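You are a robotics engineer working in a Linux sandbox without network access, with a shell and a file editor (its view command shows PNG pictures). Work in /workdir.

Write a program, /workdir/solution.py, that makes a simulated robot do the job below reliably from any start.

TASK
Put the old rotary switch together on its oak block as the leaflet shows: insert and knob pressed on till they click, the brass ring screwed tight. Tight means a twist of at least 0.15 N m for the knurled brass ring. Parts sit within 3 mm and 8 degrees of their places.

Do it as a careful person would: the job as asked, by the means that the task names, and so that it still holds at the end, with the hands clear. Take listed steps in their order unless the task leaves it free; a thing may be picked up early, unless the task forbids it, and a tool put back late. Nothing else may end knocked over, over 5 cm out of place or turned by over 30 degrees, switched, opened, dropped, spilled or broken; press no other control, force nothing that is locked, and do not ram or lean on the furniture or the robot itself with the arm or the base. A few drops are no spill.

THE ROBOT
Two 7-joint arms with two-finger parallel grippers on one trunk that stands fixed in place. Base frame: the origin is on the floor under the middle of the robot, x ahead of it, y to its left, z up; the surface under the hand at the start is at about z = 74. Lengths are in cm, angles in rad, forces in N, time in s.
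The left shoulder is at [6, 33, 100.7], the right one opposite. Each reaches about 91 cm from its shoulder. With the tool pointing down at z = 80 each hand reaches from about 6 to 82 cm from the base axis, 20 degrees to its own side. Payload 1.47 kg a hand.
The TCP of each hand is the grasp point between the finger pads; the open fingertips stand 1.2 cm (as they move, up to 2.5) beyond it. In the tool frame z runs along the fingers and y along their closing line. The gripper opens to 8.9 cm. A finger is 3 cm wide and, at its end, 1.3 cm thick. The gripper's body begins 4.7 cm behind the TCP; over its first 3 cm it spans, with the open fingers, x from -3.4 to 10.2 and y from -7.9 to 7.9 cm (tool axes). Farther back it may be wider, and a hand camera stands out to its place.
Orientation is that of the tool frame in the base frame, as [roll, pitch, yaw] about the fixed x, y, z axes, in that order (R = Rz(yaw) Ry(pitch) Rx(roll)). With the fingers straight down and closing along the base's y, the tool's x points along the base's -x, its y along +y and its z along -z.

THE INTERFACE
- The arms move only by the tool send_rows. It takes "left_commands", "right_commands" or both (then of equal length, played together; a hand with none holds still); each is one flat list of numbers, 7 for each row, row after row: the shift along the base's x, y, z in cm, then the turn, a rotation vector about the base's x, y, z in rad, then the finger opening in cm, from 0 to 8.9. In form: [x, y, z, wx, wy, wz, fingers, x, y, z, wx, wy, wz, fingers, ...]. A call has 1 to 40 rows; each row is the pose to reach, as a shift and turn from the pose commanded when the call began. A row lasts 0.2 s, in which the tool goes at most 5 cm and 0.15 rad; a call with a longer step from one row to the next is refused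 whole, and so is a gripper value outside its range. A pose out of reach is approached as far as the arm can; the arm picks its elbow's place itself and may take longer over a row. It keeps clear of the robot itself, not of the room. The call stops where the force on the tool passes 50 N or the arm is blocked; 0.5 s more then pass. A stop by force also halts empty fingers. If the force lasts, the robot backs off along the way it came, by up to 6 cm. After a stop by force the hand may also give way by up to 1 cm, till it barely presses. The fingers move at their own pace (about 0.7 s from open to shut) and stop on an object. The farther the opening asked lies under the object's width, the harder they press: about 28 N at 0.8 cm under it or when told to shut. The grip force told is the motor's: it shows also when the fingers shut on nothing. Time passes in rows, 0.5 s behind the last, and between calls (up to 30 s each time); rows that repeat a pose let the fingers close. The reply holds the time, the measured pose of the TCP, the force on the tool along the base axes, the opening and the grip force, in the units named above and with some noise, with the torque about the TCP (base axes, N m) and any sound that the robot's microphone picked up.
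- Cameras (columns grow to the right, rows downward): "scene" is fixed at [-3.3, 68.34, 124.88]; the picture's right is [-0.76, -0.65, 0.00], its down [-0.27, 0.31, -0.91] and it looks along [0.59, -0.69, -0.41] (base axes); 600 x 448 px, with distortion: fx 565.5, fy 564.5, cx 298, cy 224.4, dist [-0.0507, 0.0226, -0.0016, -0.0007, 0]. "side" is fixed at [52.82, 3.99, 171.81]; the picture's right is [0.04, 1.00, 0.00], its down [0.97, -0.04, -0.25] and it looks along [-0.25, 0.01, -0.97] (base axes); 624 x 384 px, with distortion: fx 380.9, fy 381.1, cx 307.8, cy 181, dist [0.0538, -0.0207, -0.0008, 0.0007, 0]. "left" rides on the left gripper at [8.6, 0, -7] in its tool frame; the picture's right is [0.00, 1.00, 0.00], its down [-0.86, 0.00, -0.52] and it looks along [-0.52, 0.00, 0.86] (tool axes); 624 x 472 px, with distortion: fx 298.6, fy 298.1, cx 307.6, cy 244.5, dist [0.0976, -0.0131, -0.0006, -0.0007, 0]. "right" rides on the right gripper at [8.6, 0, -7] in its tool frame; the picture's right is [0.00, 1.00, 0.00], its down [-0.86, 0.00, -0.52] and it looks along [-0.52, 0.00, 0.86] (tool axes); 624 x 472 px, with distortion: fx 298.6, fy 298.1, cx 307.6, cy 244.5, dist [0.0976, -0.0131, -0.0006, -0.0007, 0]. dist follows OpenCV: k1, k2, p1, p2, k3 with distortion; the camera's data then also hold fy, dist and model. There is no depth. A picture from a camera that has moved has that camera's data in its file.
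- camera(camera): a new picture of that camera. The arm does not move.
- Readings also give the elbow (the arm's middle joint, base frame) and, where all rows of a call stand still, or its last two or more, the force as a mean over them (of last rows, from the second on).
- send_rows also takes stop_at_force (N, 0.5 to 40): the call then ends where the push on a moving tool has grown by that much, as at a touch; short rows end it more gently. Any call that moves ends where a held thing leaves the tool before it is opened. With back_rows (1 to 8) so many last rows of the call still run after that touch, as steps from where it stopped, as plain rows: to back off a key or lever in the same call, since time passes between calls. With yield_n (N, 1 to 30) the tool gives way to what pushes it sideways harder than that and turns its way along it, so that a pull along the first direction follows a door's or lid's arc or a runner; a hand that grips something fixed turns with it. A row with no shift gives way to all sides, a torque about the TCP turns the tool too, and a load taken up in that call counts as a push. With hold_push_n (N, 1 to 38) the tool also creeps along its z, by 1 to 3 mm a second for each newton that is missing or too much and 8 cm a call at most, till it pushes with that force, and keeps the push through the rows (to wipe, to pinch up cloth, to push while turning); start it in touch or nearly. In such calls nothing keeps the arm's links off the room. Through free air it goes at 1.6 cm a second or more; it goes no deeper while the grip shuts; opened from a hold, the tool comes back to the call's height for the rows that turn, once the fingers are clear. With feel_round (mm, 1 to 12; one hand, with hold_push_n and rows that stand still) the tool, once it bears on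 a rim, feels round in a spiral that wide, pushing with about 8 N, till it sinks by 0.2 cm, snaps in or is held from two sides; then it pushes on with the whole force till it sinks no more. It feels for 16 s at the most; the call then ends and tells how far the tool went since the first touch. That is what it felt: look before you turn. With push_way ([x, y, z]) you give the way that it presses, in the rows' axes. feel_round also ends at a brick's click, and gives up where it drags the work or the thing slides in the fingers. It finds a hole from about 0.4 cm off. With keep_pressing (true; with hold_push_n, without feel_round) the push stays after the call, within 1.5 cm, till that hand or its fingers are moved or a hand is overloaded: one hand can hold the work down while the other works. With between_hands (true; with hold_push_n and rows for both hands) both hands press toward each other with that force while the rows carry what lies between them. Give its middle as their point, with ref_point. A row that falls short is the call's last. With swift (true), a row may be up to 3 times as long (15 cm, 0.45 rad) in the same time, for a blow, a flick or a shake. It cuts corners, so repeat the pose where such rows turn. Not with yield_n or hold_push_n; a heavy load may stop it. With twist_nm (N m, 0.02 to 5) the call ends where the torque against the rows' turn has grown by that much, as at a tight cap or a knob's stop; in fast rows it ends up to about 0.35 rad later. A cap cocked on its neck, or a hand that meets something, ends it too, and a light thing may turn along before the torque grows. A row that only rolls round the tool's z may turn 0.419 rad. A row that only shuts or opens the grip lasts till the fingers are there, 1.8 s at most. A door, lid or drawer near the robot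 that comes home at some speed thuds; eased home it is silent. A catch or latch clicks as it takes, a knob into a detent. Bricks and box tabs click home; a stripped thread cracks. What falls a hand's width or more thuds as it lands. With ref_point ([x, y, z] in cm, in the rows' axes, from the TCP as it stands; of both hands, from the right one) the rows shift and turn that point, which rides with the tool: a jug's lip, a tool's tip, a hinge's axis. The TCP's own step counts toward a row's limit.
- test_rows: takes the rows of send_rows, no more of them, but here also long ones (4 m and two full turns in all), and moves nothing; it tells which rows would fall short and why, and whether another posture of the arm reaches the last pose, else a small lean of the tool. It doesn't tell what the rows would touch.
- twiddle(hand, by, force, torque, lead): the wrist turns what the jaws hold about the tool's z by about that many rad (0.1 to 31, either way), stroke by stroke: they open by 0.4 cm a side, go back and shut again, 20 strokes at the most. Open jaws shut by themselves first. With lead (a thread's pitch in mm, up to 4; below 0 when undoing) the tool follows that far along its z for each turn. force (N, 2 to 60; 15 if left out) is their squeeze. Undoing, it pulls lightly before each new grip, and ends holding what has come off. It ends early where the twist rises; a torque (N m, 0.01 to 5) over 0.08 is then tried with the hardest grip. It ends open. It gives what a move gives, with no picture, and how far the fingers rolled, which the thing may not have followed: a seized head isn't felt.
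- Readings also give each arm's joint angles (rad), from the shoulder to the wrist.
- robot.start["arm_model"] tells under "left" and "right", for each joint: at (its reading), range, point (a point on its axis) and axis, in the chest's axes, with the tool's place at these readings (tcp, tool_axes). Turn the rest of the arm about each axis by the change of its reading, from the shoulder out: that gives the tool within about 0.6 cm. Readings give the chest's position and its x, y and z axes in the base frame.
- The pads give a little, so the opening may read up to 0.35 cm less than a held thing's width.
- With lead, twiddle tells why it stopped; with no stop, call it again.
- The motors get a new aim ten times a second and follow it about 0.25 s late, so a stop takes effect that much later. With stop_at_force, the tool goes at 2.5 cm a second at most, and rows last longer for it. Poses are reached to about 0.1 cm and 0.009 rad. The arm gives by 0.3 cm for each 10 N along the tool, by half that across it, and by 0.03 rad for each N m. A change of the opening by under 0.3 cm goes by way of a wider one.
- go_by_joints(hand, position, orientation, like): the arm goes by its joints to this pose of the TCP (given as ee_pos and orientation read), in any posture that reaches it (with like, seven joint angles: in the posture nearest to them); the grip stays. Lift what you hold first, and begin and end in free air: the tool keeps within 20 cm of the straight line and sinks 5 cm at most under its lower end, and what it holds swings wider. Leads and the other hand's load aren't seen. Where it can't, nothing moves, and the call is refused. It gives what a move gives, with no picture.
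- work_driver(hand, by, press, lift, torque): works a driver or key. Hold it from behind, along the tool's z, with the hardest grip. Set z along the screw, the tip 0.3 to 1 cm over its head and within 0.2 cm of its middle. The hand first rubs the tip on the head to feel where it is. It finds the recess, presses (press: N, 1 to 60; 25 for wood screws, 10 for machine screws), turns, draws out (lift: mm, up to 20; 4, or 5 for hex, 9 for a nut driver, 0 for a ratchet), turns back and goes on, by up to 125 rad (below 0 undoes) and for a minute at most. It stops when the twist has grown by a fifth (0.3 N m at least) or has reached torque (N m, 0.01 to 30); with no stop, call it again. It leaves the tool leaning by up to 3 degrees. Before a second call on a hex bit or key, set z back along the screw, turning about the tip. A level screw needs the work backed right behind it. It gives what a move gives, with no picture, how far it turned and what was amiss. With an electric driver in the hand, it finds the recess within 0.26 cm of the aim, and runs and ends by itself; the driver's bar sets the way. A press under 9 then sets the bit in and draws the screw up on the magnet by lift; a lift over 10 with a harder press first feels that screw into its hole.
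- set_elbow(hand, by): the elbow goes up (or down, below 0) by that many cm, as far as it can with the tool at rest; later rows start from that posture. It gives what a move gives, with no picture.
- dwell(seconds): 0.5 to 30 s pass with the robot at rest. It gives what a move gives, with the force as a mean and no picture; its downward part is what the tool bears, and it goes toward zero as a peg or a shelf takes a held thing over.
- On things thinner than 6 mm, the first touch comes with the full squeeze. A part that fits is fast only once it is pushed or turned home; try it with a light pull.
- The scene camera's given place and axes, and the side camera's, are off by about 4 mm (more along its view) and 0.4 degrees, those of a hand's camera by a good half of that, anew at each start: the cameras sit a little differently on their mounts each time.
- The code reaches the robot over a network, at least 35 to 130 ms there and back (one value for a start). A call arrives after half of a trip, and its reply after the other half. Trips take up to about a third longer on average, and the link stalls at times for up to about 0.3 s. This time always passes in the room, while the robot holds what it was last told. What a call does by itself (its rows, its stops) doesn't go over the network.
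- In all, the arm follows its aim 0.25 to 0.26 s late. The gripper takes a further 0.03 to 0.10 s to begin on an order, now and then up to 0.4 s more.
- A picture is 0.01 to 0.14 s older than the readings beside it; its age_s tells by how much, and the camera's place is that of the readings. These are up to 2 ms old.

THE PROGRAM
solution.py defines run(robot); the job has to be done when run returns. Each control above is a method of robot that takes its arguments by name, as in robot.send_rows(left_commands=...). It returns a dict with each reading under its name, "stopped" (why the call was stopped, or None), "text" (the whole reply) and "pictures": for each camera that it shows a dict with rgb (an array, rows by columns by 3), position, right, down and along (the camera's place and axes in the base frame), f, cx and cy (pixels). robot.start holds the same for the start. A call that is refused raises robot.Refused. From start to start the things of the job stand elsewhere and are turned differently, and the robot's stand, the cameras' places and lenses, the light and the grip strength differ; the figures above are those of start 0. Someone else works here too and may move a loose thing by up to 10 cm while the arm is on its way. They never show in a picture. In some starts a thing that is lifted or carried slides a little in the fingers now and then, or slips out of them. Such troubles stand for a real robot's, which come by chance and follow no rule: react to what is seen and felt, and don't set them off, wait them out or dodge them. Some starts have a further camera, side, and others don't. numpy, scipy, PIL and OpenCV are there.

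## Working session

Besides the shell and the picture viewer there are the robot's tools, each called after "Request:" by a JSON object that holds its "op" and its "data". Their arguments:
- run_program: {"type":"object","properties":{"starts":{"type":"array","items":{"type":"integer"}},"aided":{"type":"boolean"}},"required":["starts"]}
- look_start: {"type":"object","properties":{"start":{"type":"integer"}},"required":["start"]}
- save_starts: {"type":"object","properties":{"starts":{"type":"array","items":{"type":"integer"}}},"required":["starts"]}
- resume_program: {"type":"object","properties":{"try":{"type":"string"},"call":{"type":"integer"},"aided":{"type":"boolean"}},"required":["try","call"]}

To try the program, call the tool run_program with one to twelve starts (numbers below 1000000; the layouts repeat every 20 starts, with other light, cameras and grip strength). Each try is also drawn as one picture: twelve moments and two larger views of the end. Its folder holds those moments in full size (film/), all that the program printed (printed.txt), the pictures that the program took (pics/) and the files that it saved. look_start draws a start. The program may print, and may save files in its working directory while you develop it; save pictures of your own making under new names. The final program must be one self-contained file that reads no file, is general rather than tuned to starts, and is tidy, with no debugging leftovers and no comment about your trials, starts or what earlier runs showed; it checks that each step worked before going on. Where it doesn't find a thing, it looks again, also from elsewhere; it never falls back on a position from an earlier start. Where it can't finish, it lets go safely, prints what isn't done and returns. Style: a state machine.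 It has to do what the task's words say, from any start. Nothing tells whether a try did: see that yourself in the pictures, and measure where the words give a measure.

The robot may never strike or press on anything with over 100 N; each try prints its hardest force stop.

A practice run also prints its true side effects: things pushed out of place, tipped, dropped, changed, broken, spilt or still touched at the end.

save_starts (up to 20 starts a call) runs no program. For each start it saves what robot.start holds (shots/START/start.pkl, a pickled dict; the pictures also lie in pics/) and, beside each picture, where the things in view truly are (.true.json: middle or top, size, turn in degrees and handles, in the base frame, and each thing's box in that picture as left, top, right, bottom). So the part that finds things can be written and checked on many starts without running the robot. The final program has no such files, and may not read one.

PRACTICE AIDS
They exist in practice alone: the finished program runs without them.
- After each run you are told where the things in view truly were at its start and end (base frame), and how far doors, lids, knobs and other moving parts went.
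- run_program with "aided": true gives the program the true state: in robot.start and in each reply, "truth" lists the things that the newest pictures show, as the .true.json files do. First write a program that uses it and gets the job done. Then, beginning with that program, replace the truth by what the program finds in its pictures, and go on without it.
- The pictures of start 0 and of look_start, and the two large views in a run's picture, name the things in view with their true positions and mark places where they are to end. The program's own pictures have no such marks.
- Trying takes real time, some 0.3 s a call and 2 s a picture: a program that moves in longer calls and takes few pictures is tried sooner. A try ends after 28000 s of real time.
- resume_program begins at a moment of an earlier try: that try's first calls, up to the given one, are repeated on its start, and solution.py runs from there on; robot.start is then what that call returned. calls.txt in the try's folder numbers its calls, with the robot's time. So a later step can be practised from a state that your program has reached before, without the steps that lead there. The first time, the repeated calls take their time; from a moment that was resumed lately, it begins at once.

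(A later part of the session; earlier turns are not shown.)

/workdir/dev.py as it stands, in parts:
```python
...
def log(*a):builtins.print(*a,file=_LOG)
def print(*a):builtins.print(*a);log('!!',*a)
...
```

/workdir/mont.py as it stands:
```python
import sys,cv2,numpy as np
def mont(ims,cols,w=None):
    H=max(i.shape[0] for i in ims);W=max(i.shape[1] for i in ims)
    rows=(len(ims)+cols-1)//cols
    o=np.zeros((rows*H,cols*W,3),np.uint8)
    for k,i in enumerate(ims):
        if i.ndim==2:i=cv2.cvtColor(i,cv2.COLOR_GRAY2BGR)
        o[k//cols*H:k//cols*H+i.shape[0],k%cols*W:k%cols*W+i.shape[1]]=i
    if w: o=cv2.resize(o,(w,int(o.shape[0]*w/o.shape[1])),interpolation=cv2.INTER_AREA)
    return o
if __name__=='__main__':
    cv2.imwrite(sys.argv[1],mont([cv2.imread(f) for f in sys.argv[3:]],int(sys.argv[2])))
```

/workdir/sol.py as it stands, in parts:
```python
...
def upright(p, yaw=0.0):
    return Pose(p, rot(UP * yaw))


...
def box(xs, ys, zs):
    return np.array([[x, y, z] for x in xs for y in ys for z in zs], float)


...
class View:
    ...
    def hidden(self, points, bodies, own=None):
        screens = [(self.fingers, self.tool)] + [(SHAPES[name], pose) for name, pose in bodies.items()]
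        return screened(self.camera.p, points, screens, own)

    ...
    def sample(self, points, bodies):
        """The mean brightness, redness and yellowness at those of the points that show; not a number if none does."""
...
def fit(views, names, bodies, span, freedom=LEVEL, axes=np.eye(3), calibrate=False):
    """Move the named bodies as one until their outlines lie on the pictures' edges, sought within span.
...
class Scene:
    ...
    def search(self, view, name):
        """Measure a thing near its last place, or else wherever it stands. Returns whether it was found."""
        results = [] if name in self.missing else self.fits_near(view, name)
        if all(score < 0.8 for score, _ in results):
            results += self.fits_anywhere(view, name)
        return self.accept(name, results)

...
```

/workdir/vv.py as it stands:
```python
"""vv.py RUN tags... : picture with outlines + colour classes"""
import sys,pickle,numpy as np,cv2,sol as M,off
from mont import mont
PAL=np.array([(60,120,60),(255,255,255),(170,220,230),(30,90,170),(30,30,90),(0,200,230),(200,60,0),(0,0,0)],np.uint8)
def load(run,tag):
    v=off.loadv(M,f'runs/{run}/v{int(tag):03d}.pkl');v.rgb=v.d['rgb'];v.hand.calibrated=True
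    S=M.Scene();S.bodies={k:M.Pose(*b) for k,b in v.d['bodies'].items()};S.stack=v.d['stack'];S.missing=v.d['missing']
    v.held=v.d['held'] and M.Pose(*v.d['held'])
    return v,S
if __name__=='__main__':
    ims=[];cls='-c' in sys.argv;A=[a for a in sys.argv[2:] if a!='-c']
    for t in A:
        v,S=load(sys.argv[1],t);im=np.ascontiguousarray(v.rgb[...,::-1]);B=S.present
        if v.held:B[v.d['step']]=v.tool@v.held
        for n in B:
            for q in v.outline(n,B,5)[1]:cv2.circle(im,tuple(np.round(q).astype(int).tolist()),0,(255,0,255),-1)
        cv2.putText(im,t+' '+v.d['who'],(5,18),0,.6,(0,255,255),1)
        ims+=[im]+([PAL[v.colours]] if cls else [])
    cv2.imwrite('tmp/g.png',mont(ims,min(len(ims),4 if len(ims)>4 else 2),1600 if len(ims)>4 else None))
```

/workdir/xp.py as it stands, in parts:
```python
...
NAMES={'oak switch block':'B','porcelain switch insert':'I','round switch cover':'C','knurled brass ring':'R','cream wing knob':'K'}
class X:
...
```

```bash
cd /workdir && cat > t14.py <<'E'
import re,glob,sys
for f in sorted(sum([glob.glob(f'runs/{p}*/log.txt') for p in sys.argv[1:]],[])):
    out=[];st=None
    for l in open(f):
        if l.startswith('=='):
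            st=l.split()[1]
            if st in('PROVE','TIGHTEN'):out.append([st[0]])
        m=re.search(r'\] \w (\w+)<(\w+)\S* \[\S+ \S+ (\S+)\] y(\S+) F\[.*?, (\S+)\] Tz(\S+) o(\S+) g(\d+).*block=.*?\]/(\S+?)/.*ring=.*?\]/(\S+?)/',l)
        if m and st in('PROVE','TIGHTEN') and (m[1] in('roll','press') and m[2] in('prove','tighten') or m[1]=='grip' and m[2]=='grip_ring' and int(m[8])>5):out[-1].append(m.groups())
    if out:print(f[5:-8])
    for o in out[:5]:
        if len(o)<3:continue
        w=lambda a:(a+180)%360-180
        rel=lambda g:int(g[9])-int(g[8])
        s=f"  {o[0]} g{o[1][7]} o{o[1][6]} ring{w(rel(o[-1])-rel(o[1]))} blk{w(int(o[-1][8])-int(o[1][8]))} hand{w(int(o[-1][3])-int(o[1][3]))} "
        print(s+(' '.join(f"{float(g[2])-81:.2f}/{g[5]}"[1:] for g in o[1:]) if o[0]=='P' else ' '.join(str(round(float(g[5])*100)) for g in o[3:])))
E
python t14.py 038 036 032 | cut -c1-170
```

```text
032_start10
  T g28 o2.56 ring-103 blk0 hand-109 5 2 7 8 7 4 5 8 6 6 12 9 8 12 27 22 21 24 19
  P g28 o2.6 ring-1 blk-1 hand-20 .63/0.02 .62/0.02 .62/0.15 .59/0.11 .53/0.09 .50/0.07 .44/0.07 .40/0.05 .37/-0.11 .34/0.03 .27/0.12
  P g28 o2.53 ring-1 blk-1 hand-11 .60/0.03 .56/0.0 .52/-0.01 .48/0.07 .44/0.06 .44/0.18 .41/0.18
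032_start11
  T g28 o2.62 ring-123 blk-2 hand-126 5 6 3 8 7 2 5 6 9 7 5 8 7 11 17 21 17 22 16 18 23 25
  P g28 o2.57 ring1 blk-2 hand-4 .59/0.02 .58/0.0 .59/0.21 .56/0.17
032_start13
  T g28 o2.56 ring-104 blk-1 hand-97 3 1 10 3 12 12 18 14 19 14 19 16 15 17 27 16 21
  P g28 o2.57 ring-2 blk-4 hand-16 .64/0.0 .63/-0.04 .60/-0.02 .56/0.06 .53/0.09 .51/0.13 .51/0.14 .48/0.19 .47/0.2
032_start14
  T g28 o2.59 ring-112 blk-3 hand-119 5 3 6 4 2 8 5 8 7 12 8 8 8 6 10 12 27 19 23 22 21
  P g28 o2.57 ring-1 blk-2 hand-11 .63/0.01 .63/-0.02 .60/0.07 .58/0.16 .54/0.13 .52/0.2 .52/0.18
032_start2
  T g24 o2.53 ring-37 blk-4 hand-40 13 15 20 22 26 20 22
  P g24 o2.56 ring-1 blk-3 hand-14 .64/0.01 .64/0.03 .62/0.0 .59/0.09 .57/0.15 .55/0.15 .53/0.19 .49/0.2
032_start4
  T g28 o2.53 ring-119 blk-2 hand-115 2 4 4 8 11 13 10 8 7 8 11 12 11 11 23 17 21 20 24 23
  P g28 o2.54 ring0 blk-1 hand-21 .66/0.0 .65/0.0 .62/0.2 .59/0.16 .55/0.13 .51/0.14 .45/0.12 .41/0.08 .36/0.06 .31/0.07 .28/-0.05
032_start5
  T g28 o2.62 ring-112 blk-1 hand-109 1 1 7 6 7 3 5 7 12 10 12 10 8 10 23 22 21 20 23
  P g28 o2.59 ring-1 blk-3 hand-21 .59/-0.02 .59/-0.01 .57/0.1 .54/0.09 .50/0.05 .47/0.03 .42/0.0 .38/0.06 .34/0.21 .32/0.14 .32/0.21
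032_start6
  T g28 o2.56 ring-130 blk0 hand-125 7 5 9 7 14 16 14 10 11 10 12 11 13 10 15 16 15 20 18 25 23 30
  P g28 o2.56 ring0 blk-2 hand-11 .59/-0.01 .58/-0.08 .54/0.0 .50/0.08 .46/0.13 .43/0.22 .39/0.2
032_start7
  T g27 o2.52 ring-109 blk-1 hand-109 3 3 6 2 9 5 6 9 6 9 5 7 8 12 22 22 25 20 23
  P g28 o2.6 ring0 blk-2 hand-4 .63/0.06 .63/0.04 .60/0.17 .56/0.19
032_start8
  T g28 o2.58 ring-30 blk-1 hand-46 10 12 20 13 19 24 24 28
  P g28 o2.58 ring0 blk-1 hand-20 .63/0.0 .63/0.01 .61/0.15 .57/0.16 .54/0.1 .50/0.06 .50/-0.01 .46/0.01 .40/-0.02 .37/0.17 .33/0.22
036_start128
  T g25 o2.54 ring-106 blk-2 hand-102 6 8 10 8 9 11 10 7 13 17 16 8 13 20 19 20 24 20
  P g25 o2.6 ring-1 blk0 hand-20 .63/0.0 .62/-0.03 .59/0.09 .55/0.07 .50/0.03 .46/0.01 .43/-0.01 .39/0.02 .35/0.07 .30/0.15 .27/0.16
  P g25 o2.56 ring-1 blk-1 hand-11 .64/-0.01 .63/-0.06 .61/0.08 .58/0.14 .54/0.15 .54/0.21 .45/0.2
036_start129
  T g22 o2.58 ring-127 blk-3 hand-132 2 5 6 8 5 6 9 6 6 12 4 5 13 6 11 14 18 16 16 19 18 24 23
  P g22 o2.57 ring0 blk-1 hand-9 .61/0.02 .58/0.08 .52/0.12 .40/0.08 .29/0.11 .21/0.1
  P g22 o2.58 ring0 blk0 hand-10 .67/0.01 .63/-0.03 .55/0.02 .44/0.01 .33/-0.06 .25/-0.09
  T g22 o2.55 ring-20 blk-2 hand-34 19 19 27 17 24 20
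  P g22 o2.61 ring-1 blk0 hand-11 .65/0.0 .59/0.01 .52/0.05 .47/0.03 .36/0.01 .29/0.03 .23/0.05
036_start135
  T g28 o2.56 ring-105 blk-2 hand-114 5 2 4 7 2 8 5 12 6 4 5 12 12 20 12 11 23 19 19 22
  P g28 o2.58 ring0 blk-3 hand-4 .71/-0.01 .71/0.01 .69/0.17 .68/0.22
036_start137
  T g28 o2.59 ring-107 blk-2 hand-103 2 7 4 6 4 5 11 8 16 12 12 12 15 25 21 20 19 26
  P g29 o2.55 ring0 blk-2 hand-17 .68/-0.02 .67/0.0 .66/0.12 .63/0.07 .60/0.06 .56/0.02 .55/0.06 .52/0.12 .47/0.2 .45/0.18
038_start201
  T g28 o2.51 ring-119 blk-2 hand-120 2 -1 5 1 6 6 8 7 9 4 10 9 6 11 9 25 22 24 24 17 22
  P g27 o2.52 ring0 blk-2 hand-7 .66/-0.03 .65/-0.04 .64/0.16 .62/0.22 .61/0.23
038_start202
  T g25 o2.56 ring-101 blk-5 hand-114 6 6 7 9 8 11 11 6 8 7 10 7 8 10 10 14 20 1 38 20
  P g25 o2.58 ring-4 blk-1 hand-25 .68/-0.02 .67/0.06 .65/0.15 .64/0.16 .62/0.15 .56/0.16 .54/0.12 .51/0.1 .47/0.08 .41/0.09 .37/0.06 .32/0.04 .27/-0.05
  P g25 o2.59 ring-2 blk-2 hand-23 .66/-0.01 .65/0.01 .63/0.08 .60/0.08 .58/0.08 .54/0.04 .48/0.03 .45/0.01 .42/0.08 .39/0.1 .34/0.17 .35/0.2
038_start207
  T g28 o2.61 ring-95 blk-2 hand-97 3 3 4 6 8 6 11 6 10 14 5 7 12 8 16 32 26
  P g28 o2.55 ring-9 blk-1 hand-11 .61/0.02 .61/0.05 .59/0.1 .59/0.1 .58/0.14 .58/0.19 .59/0.2
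038_start208
  T g22 o2.56 ring-138 blk-1 hand-137 6 5 6 5 9 10 13 7 10 9 9 9 8 10 14 16 16 15 18 17 24 21 23 25
  P g21 o2.61 ring0 blk0 hand-2 .59/-0.01 .37/-0.01 .28/0.02
  P g22 o2.53 ring0 blk0 hand-5 .67/0.02 .45/-0.1 .36/0.01 .27/0.1
  T g22 o2.6 ring-21 blk-2 hand-45 13 9 17 21 27 25 27 29
  P g22 o2.6 ring0 blk0 hand-7 .66/-0.02 .54/-0.01 .48/0.01 .37/0.01 .28/-0.05
038_start209
  T g28 o2.6 ring-110 blk-3 hand-120 5 6 6 4 7 5 10 7 10 9 7 8 8 9 12 30 22 14 23 20 20
  P g28 o2.49 ring-1 blk-4 hand-11 .63/0.01 .62/-0.05 .60/0.1 .57/0.15 .55/0.15 .53/0.21 .52/0.22
038_start210
  T g25 o2.6 ring-108 blk0 hand-103 4 5 5 6 6 9 4 12 10 7 10 11 13 19 22 23 19 20
  P g25 o2.55 ring0 blk-3 hand-17 .66/0.02 .64/-0.05 .61/0.04 .56/-0.02 .51/0.02 .48/0.1 .45/0.11 .43/0.14 .40/0.17 .36/0.22
```

```bash
cd /workdir && cat xq.py | head -40; for s in 207 208; do grep -n -m1 -A4 '== TIGHTEN' runs/038_start$s/log.txt | cut -c1-260; done; grep -n -E '^(16[0-9]|17[0-5]) ' runs/038_start207/calls.txt | tr '\n' ';'
```

```text
from scipy.spatial.transform import Rotation as Rot
def brace(x,robot):
    b=x.truth('B');a=np.radians(b['yaw']);u=np.array([np.cos(a),np.sin(a),0]);v=np.array([-u[1],u[0],0]);U=np.array([0,0,1.])
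    o=np.r_[b['centre'][:2],74]-4.3*u
    z=-np.cos(.45)*U+np.sin(.45)*v;R=np.c_[u,np.cross(z,u),z]
    tip=o+10.3*u-5.0*v+1.1*U;p=tip-2.43*z
    y=X(robot,'right',0);y.grip(0)
    e=Rot.from_matrix(R).as_euler('xyz').tolist()
    y.show('gj',robot.go_by_joints(hand='right',position=(p-14*v+14*U).tolist(),orientation=e))
    y.go('in',np.r_[12*v-8*U],5);y.go('in',np.r_[-6*U],10,stop_at_force=4);y.go('in',np.r_[2*v],10,stop_at_force=4)
    y.go('touch',np.r_[1.5*v],25,stop_at_force=2)
    return y
def reading(x,tag,a):
    r=x.r.send_rows(left_commands=[float(v) for k in (1,1,1,1,1,1) for v in (0,0,0,0,0,a*k,x.op)],hold_push_n=2)
    x.last=r;R=x.truth('R')['yaw'];I=x.truth('I')['yaw'];B=x.truth('B')['yaw']
    print(tag,'z',r['left_ee_pos'][2],'F',r['left_contact_force'],'Tz',r['left_wrist_torque'][2],'RF',r['right_contact_force'],'B',B,'I',I,'R-I',(R-I+180)%360-180,'C-I',(x.truth('C')['yaw']-I+180)%360-180,*[l for l in r['text'].split('\n') if l.startswith('heard')])
    return r['left_wrist_torque'][2]
def reading(x,tag,a,P=2,n=1,rest=3):
    r=x.r.send_rows(left_commands=[float(v) for k in range(1,n+rest+1) for v in (0,0,0,0,0,a*min(1,k/n),x.op)],hold_push_n=P)
    x.last=r;R=x.truth('R')['yaw'];I=x.truth('I')['yaw'];B=x.truth('B')['yaw']
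    print(tag,'z',r['left_ee_pos'][2],'y',round(np.degrees(r['left_orientation'][2])),'Fz',r['left_contact_force'][2],'Tz',r['left_wrist_torque'][2],'o',r['left_opening'],'B',B,'R-I',(R-I+180)%360-180,*[l for l in r['text'].split('\n') if l.startswith('heard')])
    return r['left_wrist_torque'][2]
def regrip(x,a,z=81.7):
    reading(x,'ease',0,1);x.grip(3.9);x.go('back',[0,0,z-x.last['left_ee_pos'][2],0,0,a],7);x.grip(0)
252:== TIGHTEN screw clicks 1 turns 5.75
253-  [242] r roll<grip_ring [46.08, -12.87, 81.32] y-33 F[-0.1, 0.3, -0.1] Tz-0.05 o3.89 g0 E[16, -31, 129] j-2.0 block=[46.08, -12.8, 74.0]/62/0 insert=[46.1, -12.8, 76.0]/-118/0 ring=[46.1, -12.8, 78.7]/86/0 
254-  LOOK v033 grip_ring<tighten
255-  SEE follow block True [0.92] <[46.09, -12.82, 74.0] 62.7>  err=[0.01, -0.02, 0.0]/1
256-  [243] r move<grip_ring [46.12, -12.88, 81.63] y-33 F[-0.7, 0.2, 0.9] Tz0.01 o3.89 g0 E[16, -31, 128] j-2.0 block=[46.08, -12.8, 74.0]/62/0 insert=[46.1, -12.8, 76.0]/-118/0 ring=[46.1, -12.8, 78.7]/86/0 
358:== TIGHTEN screw clicks 1 turns 5.75
359-  [383] r roll<grip_ring [36.23, -22.8, 81.41] y-41 F[0.6, 0.4, 0.4] Tz-0.01 o3.85 g0 E[5, -34, 130] j-2.1 block=[36.24, -22.79, 74.0]/50/0 insert=[36.3, -22.8, 76.0]/50/0 ring=[36.3, -22.8, 78.7]/-112/0 
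360-  LOOK v047 grip_ring<tighten
361-  SEE follow block True [0.88] <[36.25, -22.81, 74.0] 50.4>  err=[0.01, -0.01, 0.0]/0
362-  [384] r move<grip_ring [36.24, -22.78, 81.63] y-41 F[0.7, -0.5, 0.1] Tz-0.03 o3.85 g0 E[5, -34, 130] j-2.1 block=[36.24, -22.79, 74.0]/50/0 insert=[36.3, -22.8, 76.0]/50/0 ring=[36.3, -22.8, 78.7]/-112/0 
160:160 256.6 s send_rows;161:161 258.0 s send_rows;162:162 259.3 s send_rows;163:163 260.7 s send_rows;164:164 262.0 s send_rows;165:165 263.4 s send_rows;166:166 264.7 s send_rows;167:167 266.1 s send_rows;168:168 267.4 s send_rows;169:169 268.7 s send_rows;170:170 270.3 s send_rows;171:171 271.4 s send_rows;172:172 272.8 s send_rows;173:173 275.6 s go_by_joints;174:174 275.6 s camera;175:175 278.7 s send_rows;
```

```bash
cd /workdir && grep -l 'R-I' runs/*/printed.txt; for f in $(grep -l 'R-I' runs/*/printed.txt | head -3); do echo $f; grep 'R-I' $f | sed -E 's/ F \[[^]]*\]//; s/ RF \[[^]]*\]//' | awk '{for(i=1;i<=NF;i++){if($i=="Tz")t=$(i+1);if($i=="R-I")r=$(i+1);if($i=="z")z=$(i+1)};printf "%s:%s/%s/%s ", substr($1,1,1),z,r,t}' | cut -c1-2200; echo; done; grep -l -i crack runs/*/printed.txt runs/*/log.txt
```

```text
runs/029_start3/printed.txt
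runs/030_start3/printed.txt
runs/031_start3/printed.txt
runs/029_start3/printed.txt
t:81.56/114.0/-0.01 t:81.55/106.0/0.03 t:81.55/99.0/-0.01 t:81.55/92.0/0.03 t:81.55/84.0/0.01 t:81.54/77.0/0.02 t:81.58/70.0/0.0 t:81.58/62.0/0.0 t:81.58/55.0/0.01 t:81.58/47.0/0.02 t:81.58/40.0/0.01 t:81.57/33.0/0.03 t:81.6/27.0/0.11 t:81.6/25.0/0.06 t:81.59/25.0/0.08 t:81.61/20.0/0.11 t:81.61/15.0/0.14 t:81.57/13.0/0.21 t:81.6/12.0/0.17 t:81.58/12.0/0.3 t:81.58/11.0/0.22 t:81.59/12.0/0.15 t:81.57/12.0/0.09 t:81.56/12.0/0.18 

runs/030_start3/printed.txt
r:81.57/45.0/0.02 e:81.56/45.0/0.02 p:81.7/45.0/-0.01 t:81.68/41.0/0.02 t:81.67/37.0/0.05 t:81.67/34.0/0.08 t:81.61/32.0/0.04 t:81.54/32.0/0.04 t:81.48/32.0/-0.06 t:81.43/30.0/0.03 t:81.4/28.0/0.06 t:81.38/25.0/0.1 t:81.36/22.0/0.14 t:81.35/18.0/0.19 t:81.31/16.0/0.19 e:81.28/17.0/0.03 p:81.74/17.0/-0.01 t:81.68/17.0/-0.01 t:81.59/17.0/0.01 t:81.53/16.0/0.17 t:81.46/16.0/0.2 t:81.38/16.0/0.15 t:81.31/16.0/0.11 

runs/031_start3/printed.txt
r:81.57/45.0/0.02 e:81.56/45.0/0.02 p:81.24/46.0/0.01 t:81.22/41.0/0.06 t:81.22/35.0/0.08 t:81.23/30.0/0.15 t:81.23/24.0/0.14 t:81.2/19.0/0.17 t:81.2/14.0/0.15 t:81.2/9.0/0.18 t:81.2/3.0/0.18 t:81.23/-2.0/0.19 t:81.23/-7.0/0.23 t:81.23/-12.0/0.22 l:81.23/-12.0/0.14 l:81.23/-12.0/0.1 l:81.23/-12.0/0.02 l:81.21/-12.0/-0.05 l:81.19/-12.0/-0.04 e:81.21/-12.0/-0.05 u:81.7/-13.0/-0.2 u:81.66/-12.0/-0.16 u:81.63/-12.0/-0.18 u:81.58/-12.0/-0.13 u:81.53/-12.0/-0.11 u:81.48/-12.0/-0.07 u:81.44/-12.0/0.01 u:81.39/-12.0/-0.02 e:81.41/-12.0/-0.04 t:81.55/-12.0/0.04 t:81.5/-11.0/0.15 t:81.47/-12.0/0.23 t:81.45/-12.0/0.23 t:81.41/-12.0/0.15 t:81.37/-12.0/0.19 t:81.32/-12.0/0.13 t:81.29/-12.0/0.16 
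```

```bash
cd /workdir && sed -n 1,40p xp.py; grep -n -m1 -B3 '== PROVE' runs/038_start208/log.txt | cut -c1-150; awk '$2>415 && $2<428' runs/038_start208/calls.txt | tr '\n' ';'
```

```text
import numpy as np
NAMES={'oak switch block':'B','porcelain switch insert':'I','round switch cover':'C','knurled brass ring':'R','cream wing knob':'K'}
class X:
    def __init__(s,robot,hand,op):
        s.r,s.h,s.op=robot,hand,op;s.show('start',robot.start)
    def show(s,tag,r):
        h=s.h;s.last=r
        T=' '.join(f"{NAMES[t['name']]}{t['foot_top_z'][0]}/{t['yaw']:.0f}"+(f"/t{t['tilt']}" if t['tilt'] else '') for t in r.get('truth') or [] if t['name'] in NAMES)
        heard=[l for l in r['text'].split('\n') if l.startswith('heard')]
        print(tag,r[h+'_ee_pos'][2],'F',r[h+'_contact_force'],'Tz',r[h+'_wrist_torque'][2],T,*heard,(r.get('stopped') or '')[:50])
        return r
    def go(s,tag,d,n=1,rest=1,**k):
        d=np.r_[d,np.zeros(6)][:6]
        rows=[[*(d*min(1,(i+1)/n)),s.op] for i in range(n+rest)]
        return s.show(tag,s.r.send_rows(**{s.h+'_commands':[float(v) for r in rows for v in r]},**k))
    def grip(s,op):
        s.op=op;return s.go('grip',[0,0,0],1)
    def truth(s,n):
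        for t in s.last.get('truth') or []:
            if NAMES.get(t['name'])==n:return t
    def centre(s):
        for _ in range(3):
            d=np.array(s.truth('I')['centre'][:2])-s.truth('K')['centre'][:2]
            print('off',d.round(2),s.truth('I')['centre'],s.truth('K')['centre'])
            if np.abs(d).max()<0.05:break
            s.go('ctr',[*d,0],1,2)
    def down(s,lim,step=0.1):
        for i in range(25):
            r=s.go('dn',[0,0,-step])
            if r[s.h+'_contact_force'][2]>lim:break
389-  [423] r press<release_ring [36.28, -22.73, 81.21] y-179 F[2.1, 1.3, 3.0] Tz-0.05 o2.53 g22 E[5, -32, 131] j0.3 block=[36.28, -22.75, 74.0]/49/0 
390-  [424] r grip<release_ring [36.14, -22.76, 81.15] y-179 F[0.3, 0.7, 0.3] Tz0.03 o3.83 g0 E[5, -32, 131] j0.3 block=[36.28, -22.65, 74.0]/49/0 ins
391-  [426] r move<rise [36.18, -22.7, 86.07] y-179 F[1.2, -0.5, 0.6] Tz-0.03 o3.83 g0 E[1, -33, 130] j0.3 block=[36.28, -22.65, 74.0]/49/0 insert=[36
392:== PROVE screw clicks 1 turns 6.25
249 415.6 s send_rows;250 417.0 s send_rows;251 418.4 s send_rows;252 419.8 s send_rows;253 421.2 s send_rows;254 422.8 s send_rows;255 424.0 s send_rows;256 425.6 s send_rows;
```

```bash
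cd /workdir && (sed -n 1,17p xp.py; cat <<'E'
    def truth(s,n):
        for t in s.last.get('truth') or []:
            if NAMES.get(t['name'])==n:return t
def turn(x,tag,a,P,n=1,rest=2,wait=0,**k):
    rows=[0]*wait+[a*min(1,i/n) for i in range(1,n+rest+1)]
    r=x.r.send_rows(right_commands=[float(v) for q in rows for v in (0,0,0,0,0,q,x.op)],hold_push_n=P,**k);x.last=r
    print(tag,'z',r['right_ee_pos'][2],'y',round(np.degrees(r['right_orientation'][2])),'Fz',r['right_contact_force'][2],'Tz',r['right_wrist_torque'][2],'o',r['right_opening'],*[f"{n}{x.truth(n)['yaw']:.0f}" for n in 'BCR'],*[l for l in r['text'].split('\n') if l.startswith('heard')],(r['stopped'] or '')[:90])
def back(x,yaw,z=81.65):
    x.op=3.9;x.r.send_rows(right_commands=[0,0,0,0,0,0,3.9]*2)
    for _ in range(2):
        p=np.array(x.last['right_ee_pos']);c=np.r_[x.truth('R')['centre'][:2],z];a=(yaw-x.last['right_orientation'][2]+np.pi)%(2*np.pi)-np.pi
        d=np.r_[c-p,0,0,a];n=int(abs(a)/.13)+1
        x.last=x.r.send_rows(right_commands=[float(v) for i in range(1,n+3) for v in (*(d*min(1,i/n)),3.9)])
def run(robot):
    x=X(robot,'right',3.9)
    for k in range(5):
        back(x,-1.5-0.1*k);x.op=0;x.r.send_rows(right_commands=[0.]*14)
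        turn(x,f'fast{k}',-0.6,11,n=8,rest=1,wait=3,twist_nm=0.16)
        turn(x,'  ease',0,1)
    back(x,-1.5);x.op=3.1;x.r.send_rows(right_commands=[0,0,0,0,0,0,3.1]*2)
    turn(x,'press',0,22,rest=5)
    for k in range(6):turn(x,'rub',-0.1,22,n=2)
    turn(x,'  ease',0,1)
    back(x,-0.8);x.op=0;x.r.send_rows(right_commands=[0.]*14)
    turn(x,'press',0,22,rest=5)
    for k in range(24):turn(x,'on',-0.1,22,n=2)
    turn(x,'  ease',0,1)
E
) > solution.py
```

```text
(no output)
```

Request:
{"op": "resume_program", "data": {"try": "038_start208", "call": 255, "aided": true}}

```text
start 208: the program ran to its end; ended at 527 s after 72 calls; force stops 0; side effects: switch cover is still touched; switch ring is still touched; picture: runs/039_start208/film.png
truly, at the start (base frame, cm): oak switch block middle [38.9, -19.6, 75.5], turned 52.0 degrees; round switch cover middle [46.6, 1.1, 75.3], turned 136.0 degrees; porcelain switch insert middle [38.3, 13.8, 76.4], turned -161.0 degrees; knurled brass ring middle [57.4, 21.6, 74.4], turned -32.0 degrees; cream wing knob middle [38.7, 0.2, 75.2], turned -114.0 degrees; switch leaflet middle [72.6, 8.3, 87.3], turned -87.0 degrees
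truly, at the end (base frame, cm): oak switch block middle [40.1, -19.5, 75.5], turned 40.0 degrees; round switch cover middle [36.9, -22.3, 77.4], turned 167.0 degrees; porcelain switch insert middle [36.8, -22.3, 78.5], turned 40.0 degrees; knurled brass ring middle [36.8, -22.3, 79.1], turned 60.0 degrees; cream wing knob middle [38.7, 0.2, 75.2], turned -114.0 degrees; two-hole fuse cover middle [40.0, 61.0, 75.8], turned -8.0 degrees
 -106 Fz 2.5 Tz -0.01 o 2.6 B51 C179 R107 
fast3 z 81.23 y -119 Fz -0.9 Tz 0.0 o 2.54 B50 C178 R106 stopped in row 8 (right hand): the torque grew by the amount asked; the commanded pose is 
  ease z 81.23 y -119 Fz -0.3 Tz 0.01 o 2.54 B50 C178 R106 
fast4 z 81.22 y -122 Fz 0.3 Tz -0.01 o 2.5 B50 C178 R105 stopped in row 8 (right hand): the torque grew by the amount asked; the commanded pose is 
  ease z 81.22 y -122 Fz 2.3 Tz 0.01 o 2.5 B50 C178 R105 
press z 81.13 y -86 Fz 21.8 Tz 0.03 o 3.3 B50 C178 R105 
rub z 81.18 y -91 Fz 1.3 Tz 0.03 o 3.1 B50 C178 R105 stopped in row 4 (right hand): the held thing left the tool; the commanded pose is now the
rub z 81.05 y -97 Fz 20.8 Tz 0.15 o 3.26 B50 C178 R105 
rub z 81.06 y -102 Fz 23.4 Tz 0.16 o 3.38 B49 C177 R104 
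rub z 81.07 y -108 Fz 22.2 Tz 0.18 o 3.27 B49 C177 R104 
rub z 81.08 y -114 Fz 21.1 Tz 0.16 o 3.27 B49 C177 R104 
rub z 81.08 y -119 Fz 21.0 Tz 0.18 o 3.27 B49 C177 R104 
  ease z 81.2 y -120 Fz 0.2 Tz -0.02 o 3.0 B49 C177 R104 stopped in row 3 (right hand): the held thing left the tool; the commanded pose is now the
press z 81.21 y -46 Fz 23.1 Tz -0.02 o 2.63 B49 C177 R104 
on z 81.2 y -52 Fz 21.4 Tz 0.16 o 2.63 B49 C177 R104 
on z 81.2 y -57 Fz 23.1 Tz 0.13 o 2.56 B49 C177 R104 
on z 81.21 y -63 Fz 21.2 Tz 0.18 o 2.52 B49 C177 R102 
on z 81.2 y -68 Fz 20.9 Tz 0.22 o 2.52 B49 C177 R98 
on z 81.2 y -74 Fz 24.0 Tz 0.24 o 2.52 B49 C176 R93 
on z 81.21 y -80 Fz 20.3 Tz 0.25 o 2.52 B47 C175 R88 
on z 81.21 y -86 Fz 22.5 Tz 0.28 o 2.52 B46 C174 R83 
on z 81.21 y -91 Fz 22.9 Tz 0.24 o 2.56 B46 C174 R78 
on z 81.21 y -97 Fz 19.1 Tz 0.43 o 2.56 B46 C174 R73 
on z 81.19 y -103 Fz 20.2 Tz 0.28 o 2.56 B43 C171 R68 
on z 81.19 y -109 Fz 22.9 Tz 0.2 o 2.58 B43 C171 R68 
on z 81.2 y -114 Fz 24.0 Tz 0.17 o 2.58 B43 C171 R67 
on z 81.2 y -120 Fz 21.9 Tz 0.18 o 2.56 B43 C171 R67 
on z 81.2 y -126 Fz 21.7 Tz 0.12 o 2.49 B43 C171 R67 
on z 81.2 y -131 Fz 22.2 Tz 0.31 o 2.49 B43 C170 R66 
on z 81.19 y -137 Fz 22.6 Tz 0.24 o 2.57 B43 C170 R65 
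on z 81.2 y -143 Fz 19.7 Tz 0.22 o 2.59 B43 C170 R65 
on z 81.2 y -149 Fz 21.3 Tz 0.16 o 2.59 B43 C170 R64 
on z 81.18 y -154 Fz 23.0 Tz 0.14 o 2.55 B43 C170 R64 
on z 81.19 y -160 Fz 21.2 Tz 0.14 o 2.53 B43 C170 R64 
on z 81.2 y -166 Fz 19.6 Tz 0.26 o 2.53 B41 C168 R62 
on z 81.2 y -171 Fz 22.2 Tz 0.22 o 2.56 B41 C168 R61 
on z 81.2 y -177 Fz 20.8 Tz 0.18 o 2.6 B41 C168 R61 
on z 81.2 y 177 Fz 20.3 Tz 0.2 o 2.6 B41 C168 R60 
  ease z 81.21 y 177 Fz 2.9 Tz 0.02 o 2.6 B40 C167 R60
```

```bash
cd /workdir && head -9 runs/039_start208/printed.txt | cut -c1-170; cat > t15.py <<'E'
import re,glob,sys
for f in sorted(sum([glob.glob(f'runs/{p}*/log.txt') for p in sys.argv[1:]],[])):
    st=None;last=None;acc={}
    for l in open(f):
        if l.startswith('=='):st=l.split()[1]
        m=re.search(r'\] \w (\w+)<(\w+).*block=.*?\]/(\S+?)/',l)
        if m:
            y=int(m[3])
            if last is not None:
                d=(y-last+180)%360-180;k=st[:3]+':'+m[1]+'<'+m[2][:4];acc[k]=acc.get(k,0)+d
            last=y
    if any(k.startswith('SCR') for k in acc):print(f[5:-8],sum(acc.values()),{k:v for k,v in acc.items() if abs(v)>1})
E
python t15.py 038 032 036 | tr -d "'" | cut -c1-220
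```

```text
start 81.13 F [-0.6, -0.5, 0.6] Tz -0.04 B74.0/49 C76.0/177 I76.0/49 R78.7/106 K74.0/-114 
fast0 z 81.35 y -91 Fz 0.2 Tz -0.01 o 2.52 B49 C177 R106 stopped in row 6 (right hand): the torque grew by the amount asked; the commanded pose is 
  ease z 81.35 y -91 Fz 2.9 Tz 0.03 o 2.52 B49 C177 R106 
fast1 z 81.38 y -93 Fz -0.2 Tz 0.02 o 2.56 B49 C177 R106 stopped in row 4 (right hand): the torque grew by the amount asked; the commanded pose is 
  ease z 81.37 y -93 Fz 2.8 Tz -0.02 o 2.56 B49 C177 R106 
fast2 z 81.23 y -106 Fz -1.0 Tz 0.04 o 2.6 B51 C179 R107 stopped in row 7 (right hand): the torque grew by the amount asked; the commanded pose is 
  ease z 81.23 y -106 Fz 2.5 Tz -0.01 o 2.6 B51 C179 R107 
fast3 z 81.23 y -119 Fz -0.9 Tz 0.0 o 2.54 B50 C178 R106 stopped in row 8 (right hand): the torque grew by the amount asked; the commanded pose is 
  ease z 81.23 y -119 Fz -0.3 Tz 0.01 o 2.54 B50 C178 R106 
032_start10 -15 {SCR:roll<scre: -9, PRO:roll<prov: -3}
032_start11 -5 {PRO:roll<prov: -2}
032_start13 -10 {SCR:roll<scre: -2, PRO:roll<prov: -4}
032_start14 -9 {SCR:roll<scre: -3, TIG:roll<tigh: -3, PRO:roll<prov: -2}
032_start15 -3 {SCR:roll<scre: -3}
032_start2 -20 {SCR:roll<scre: -12, TIG:roll<tigh: -4, PRO:roll<prov: -4}
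032_start4 -4 {TIG:roll<tigh: -2}
032_start5 -9 {SCR:roll<scre: -2, PRO:roll<prov: -3}
032_start6 -5 {SCR:roll<scre: -2, PRO:roll<prov: -2}
032_start7 -8 {SCR:roll<scre: -2, PRO:roll<prov: -2}
032_start8 -145 {SCR:roll<scre: -143}
036_start128 -10 {SCR:roll<scre: -2, TIG:roll<tigh: -2, TIG:grip<rele: -3, PRO:press<rele: -2}
036_start129 -22 {SCR:grip<grip: -2, SCR:roll<scre: -9, TIG:press<tigh: -2, TIG:roll<tigh: -9, TIG:grip<rele: 2}
036_start135 -8 {PRO:roll<prov: -3}
036_start137 -7 {SCR:roll<scre: -3, TIG:roll<tigh: -2, PRO:roll<prov: -2}
038_start201 -5 {TIG:roll<tigh: -2, PRO:roll<prov: -2}
038_start202 -17 {SCR:roll<scre: -4, TIG:roll<tigh: -6, PRO:roll<prov: -4}
038_start207 -8 {SEA:move<seat: -2, SCR:roll<scre: -2, TIG:roll<tigh: -2}
038_start208 -8 {SCR:roll<scre: -2, TIG:roll<tigh: -4, TIG:press<rele: -3}
038_start209 -13 {SCR:roll<scre: -5, TIG:roll<tigh: -2, PRO:roll<prov: -4}
038_start210 -5 {PRO:roll<prov: -3}
```

```bash
cd /workdir && for s in 201 209 210 202; do echo "#### $s"; grep -n -B4 '^!! .*\(met some\|out of reach\|not under\)' runs/038_start$s/log.txt | sed -E 's/ E\[[^]]*\] j[^ ]+//; s/ Tz[^ ]+//; s/, /,/g; s/; the commanded.*//' | cut -c1-230; done; python - <<'E'
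import sol as M,vv,numpy as np
v,S=vv.load('038_start206',16);I=S.bodies['insert']
b,q=M.fit([v],['insert'],S.present,0.4);I=b['insert'];print(I.p,np.degrees(I.yaw),q)
holes, terminals = M.box((-1.51, 1.51), (0,), (1.58,)), M.box((0,), (-1.55, 1.55), (1.9,));beside = M.box((-1.42, 1.42), (-0.52, 0.52), (1.58,))
for y in np.arange(1.2,1.9,.05):
    p=M.upright(I.p,y);d,w,br=(v.sample(p(x),{'insert':p}) for x in (holes,beside,terminals))
    print(round(np.degrees(y)),d.round(),w.round(),br.round(),round(w[0]-d[0]+2*(br[2]-d[2])),(~v.hidden(p(holes)+.1*M.UP,{'insert':p})).sum(),(~v.hidden(p(terminals)+.1*M.UP,{'insert':p})).sum())
E
```

```text
#### 201
50-  FIT calibrate block 1.0 <[38.73,-1.93,74.0] -28.5> [-0.09 -0.25 -0.79] 4
51-== LOCATE insert clicks 0 turns 0.00
52-== GRASP insert clicks 0 turns 0.00
53-  [48] r grip<grasp [44.31,-4.82,86.1] y153 F[-0.1,0.0,0.3] o6.58 g0 block=[38.74,-1.92,74.0]/-29/0 insert=[38.7,8.3,74.0]/-94/0 
54:!! insert: out of reach
--
89-  LOOK v013 sight<grasp
90-  SEE search insert True [0.94] <[38.73,8.26,74.0] 86.1>  err=[0.03,-0.04,-0.0]/0
91-  [89] r move<grasp [38.75,8.31,82.98] y13 F[-1.1,-0.4,0.1] o6.59 g0 block=[38.74,-1.92,74.0]/-29/0 insert=[36.2,13.3,74.0]/-86/0 
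92-  [92] r move<grasp [38.73,8.32,78.18] y13 F[-0.2,0.0,1.0] o6.59 g0 block=[38.74,-1.92,74.0]/-29/0 insert=[36.2,13.5,74.0]/-86/0 | stopped in row 12 (right hand): the force on the tool changed by as much as was asked
93:!! insert: the fingers met something
#### 209
91-  LOOK v013 sight<grasp
92-  SEE search cover True [0.95] <[39.03,-5.7,74.0] -0.7>  err=[-0.07,0.1,-0.0]/74
93-  [79] l move<grasp [39.02,-5.65,82.92] y-122 F[0.9,-0.1,0.0] o7.27 g0 block=[56.55,6.92,74.0]/-139/0 cover=[44.2,-7.1,74.0]/-77/0 
94-  [82] l move<grasp [39.08,-5.73,78.44] y-122 F[-0.8,-0.1,0.9] o7.27 g0 block=[56.55,6.92,74.0]/-139/0 cover=[44.2,-7.1,74.0]/-77/0 inhand=[1.5,5.08,4.45] | stopped in row 11 (left hand): the force on the tool changed by as muc
95:!! cover: the fingers met something
#### 210
44-  LOOK v008 sight<grasp
45-  SEE search insert True [0.92] <[52.78,12.62,74.0] 76.9>  err=[-0.12,0.02,-0.0]/-0
46-  [44] r move<grasp [52.77,12.62,83.02] y-30 F[0.5,-0.1,0.0] o6.59 g0 block=[39.31,-4.96,74.0]/163/0 insert=[52.6,18.6,74.0]/69/0 
47-  [47] r move<grasp [52.88,12.72,77.53] y-30 F[-0.9,-1.0,1.4] o6.59 g0 block=[39.31,-4.96,74.0]/163/0 insert=[52.6,18.6,74.0]/69/0 inhand=[3.2,4.91,3.57] | stopped in row 14 (right hand): the force on the tool changed by as muc
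48:!! insert: the fingers met something
#### 202
102-  FIT measure_held insert 0.36 <[49.85,1.63,79.26] 61.5>
103-  FIT measure_held insert 0.43 <[49.84,1.62,78.85] 67.0>
104-  HELD <[-0.01,0.02,2.72] -124.1>
105-  SEE follow block False [0.48,0.48,0.44]  
106:!! insert: the block is not under the hand
[50.13797777 11.91417944 74.00000133] 89.7047367387676 0.7180451127819549
69 [110.  -3.   3.] [69. -5.  3.] [109.  -2.   2.] -43 2 1
72 [109.  -3.   4.] [71. -4.  3.] [90. 12. 15.] -15 2 1
74 [109.  -3.   3.] [84. -4.  3.] [78. 33. 35.] 39 2 1
77 [113.  -2.   3.] [86. -2.  2.] [104.  39.  49.] 66 2 1
80 [96. -1.  2.] [120.  -3.   2.] [114.  37.  53.] 126 2 1
83 [75. -2.  2.] [121.  -2.   2.] [79. 32. 36.] 112 2 1
86 [52. -5.  2.] [123.  -3.   3.] [117.  15.  14.] 94 2 1
89 [36. -6.  3.] [124.  -3.   2.] [102.  11.  12.] 106 2 2
92 [42. -6.  2.] [122.  -3.   3.] [107.   4.   6.] 88 2 2
95 [67. -5.  3.] [124.  -3.   2.] [102.   4.   5.] 62 2 2
97 [69. -3.  2.] [128.  -3.   2.] [108.   6.   7.] 68 2 2
100 [153.  -2.   1.] [118.  -2.   2.] [102.  13.  15.] -9 1 2
103 [152.  -2.   2.] [102.  -2.   2.] [88. 26. 28.] 4 1 2
106 [151.  -3.   1.] [88. -4.  2.] [89. 34. 34.] 3 1 2
```

```bash
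cd /workdir && sed -n '86,106p' runs/038_start202/log.txt | sed -E 's/ E\[[^]]*\] j[^ ]+//; s/ Tz[^ ]+//; s/, /,/g; s/; the commanded.*//' | cut -c1-200; grep -m1 'FIT calibrate' runs/038_start202/log.txt; python vv.py 038_start202 $(grep -B8 -m1 'not under' runs/038_start202/log.txt | grep -o 'v[0-9]*' | tail -1 | tr -d v) -c; cat tk.py | head -30
```

```text
  SEE search insert True [0.95] <[46.8,-10.05,74.0] 3.8>  err=[-0.0,0.05,0.0]/-0
  [72] l move<grasp [46.79,-9.98,82.95] y-121 F[-0.5,-0.9,0.7] o6.6 g0 block=[49.89,1.61,74.0]/68/0 insert=[46.8,-10.1,74.0]/4/0 
  [75] l move<grasp [46.77,-10.09,76.73] y-121 F[-0.5,0.0,-0.7] o6.6 g0 block=[49.89,1.61,74.0]/68/0 insert=[46.8,-10.1,74.0]/4/0 inhand=[0.01,0.04,2.73] 
  LOOK v016 grasp<<module>
  SEE follow insert True [0.89] <[46.81,-10.15,74.0] 2.9>  err=[0.01,-0.05,0.0]/-1
  [77] l grip<grasp [46.77,-10.1,76.76] y-121 F[0.1,0.0,0.7] o4.56 g25 block=[49.89,1.61,74.0]/68/0 insert=[46.8,-10.1,74.0]/4/0 inhand=[0.02,0.03,2.76] 
  [78] l move<rise [46.75,-10.12,78.25] y-121 F[0.5,0.2,-0.8] o4.56 g25 block=[49.89,1.61,74.0]/68/0 insert=[46.8,-10.1,75.5]/4/0 inhand=[0.04,0.04,2.75] 
  [80] l move<rise [46.74,-10.2,86.01] y-121 F[0.4,-0.3,-1.3] o4.56 g25 block=[49.89,1.61,74.0]/68/0 insert=[46.8,-10.2,83.2]/4/0 inhand=[0.03,0.05,2.81] 
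== LOCATE insert clicks 0 turns 0.00
== ALIGN insert clicks 0 turns 0.00
  [81] l swing<travel [48.26,-4.22,86.0] y-88 F[-0.1,-0.4,-1.6] o4.56 g25 block=[49.89,1.61,74.0]/68/0 insert=[48.3,-4.2,83.2]/36/0 inhand=[0.02,0.04,2.8] 
  [83] l swing<travel [49.79,1.64,86.04] y-55 F[0.8,0.5,-1.6] o4.56 g25 block=[49.89,1.61,74.0]/68/0 insert=[49.8,1.7,83.3]/69/0 inhand=[0.05,0.03,2.74] 
  [84] l move<align [49.84,1.64,82.81] y-55 F[0.2,0.3,-1.1] o4.56 g25 block=[49.89,1.61,74.0]/68/0 insert=[49.8,1.7,80.1]/68/0 inhand=[0.07,-0.01,2.71] 
  LOOK v017 align<<module>
  FIT measure_held insert 0.82 <[49.87,1.64,80.09] 68.6>
  FIT measure_held insert 0.51 <[49.86,1.63,79.79] 73.3>
  FIT measure_held insert 0.36 <[49.85,1.63,79.26] 61.5>
  FIT measure_held insert 0.43 <[49.84,1.62,78.85] 67.0>
  HELD <[-0.01,0.02,2.72] -124.1>
  SEE follow block False [0.48,0.48,0.44]  
!! insert: the block is not under the hand
  FIT calibrate block 0.99 <[49.92, 1.65, 74.0] 68.1> [0.03 0.18 0.17] 4
import pickle,time,numpy as np,sol as M
from collections import Counter
class R: pass
r=R();r.start=pickle.load(open('shots/8/start.pkl','rb'))
S=M.Scene();H=M.Hand(r,'right',S,Counter())
np.set_printoptions(precision=2,suppress=True,linewidth=200)
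print(H.forward(H.read('joint angles'))[1],H.read('elbow'))
for p,w,l in [((25.3,-22.6,90),-2.1,0),((25.7,-29.3,105),0.9,0),((22,-25.5,105),0.9,0),((26,-39,105),0,0),((45,-20,86),2,0),((27,-10,77),2,0),((27,-10,77),2.8,0),((27,-10,77),-2.8,0),((27,5,77),2,0),((30,-25,77),2,0),((55,-40,77),2,0),((55,20,77),2,0),((40,0,78),0,1.1),((40,0,78),1.5,1.1),((40,0,78),2.7,1.1),((40,0,78),2.7,-.7),((40,0,78),0,-.7),((40,-20,78),0,1.1),((40,-20,78),-1.5,1.1),((40,-20,78),1.5,1.1),((40,-20,78),2.7,1.1)]:
    q=H.posed(p,w,l);t=time.time();j,e=H.posture(q);t=time.time()-t
    print(p,w,l,j,round(e,3),H.forward(j)[1],H.reaches(q),f'{t*1000:.0f}ms')
```

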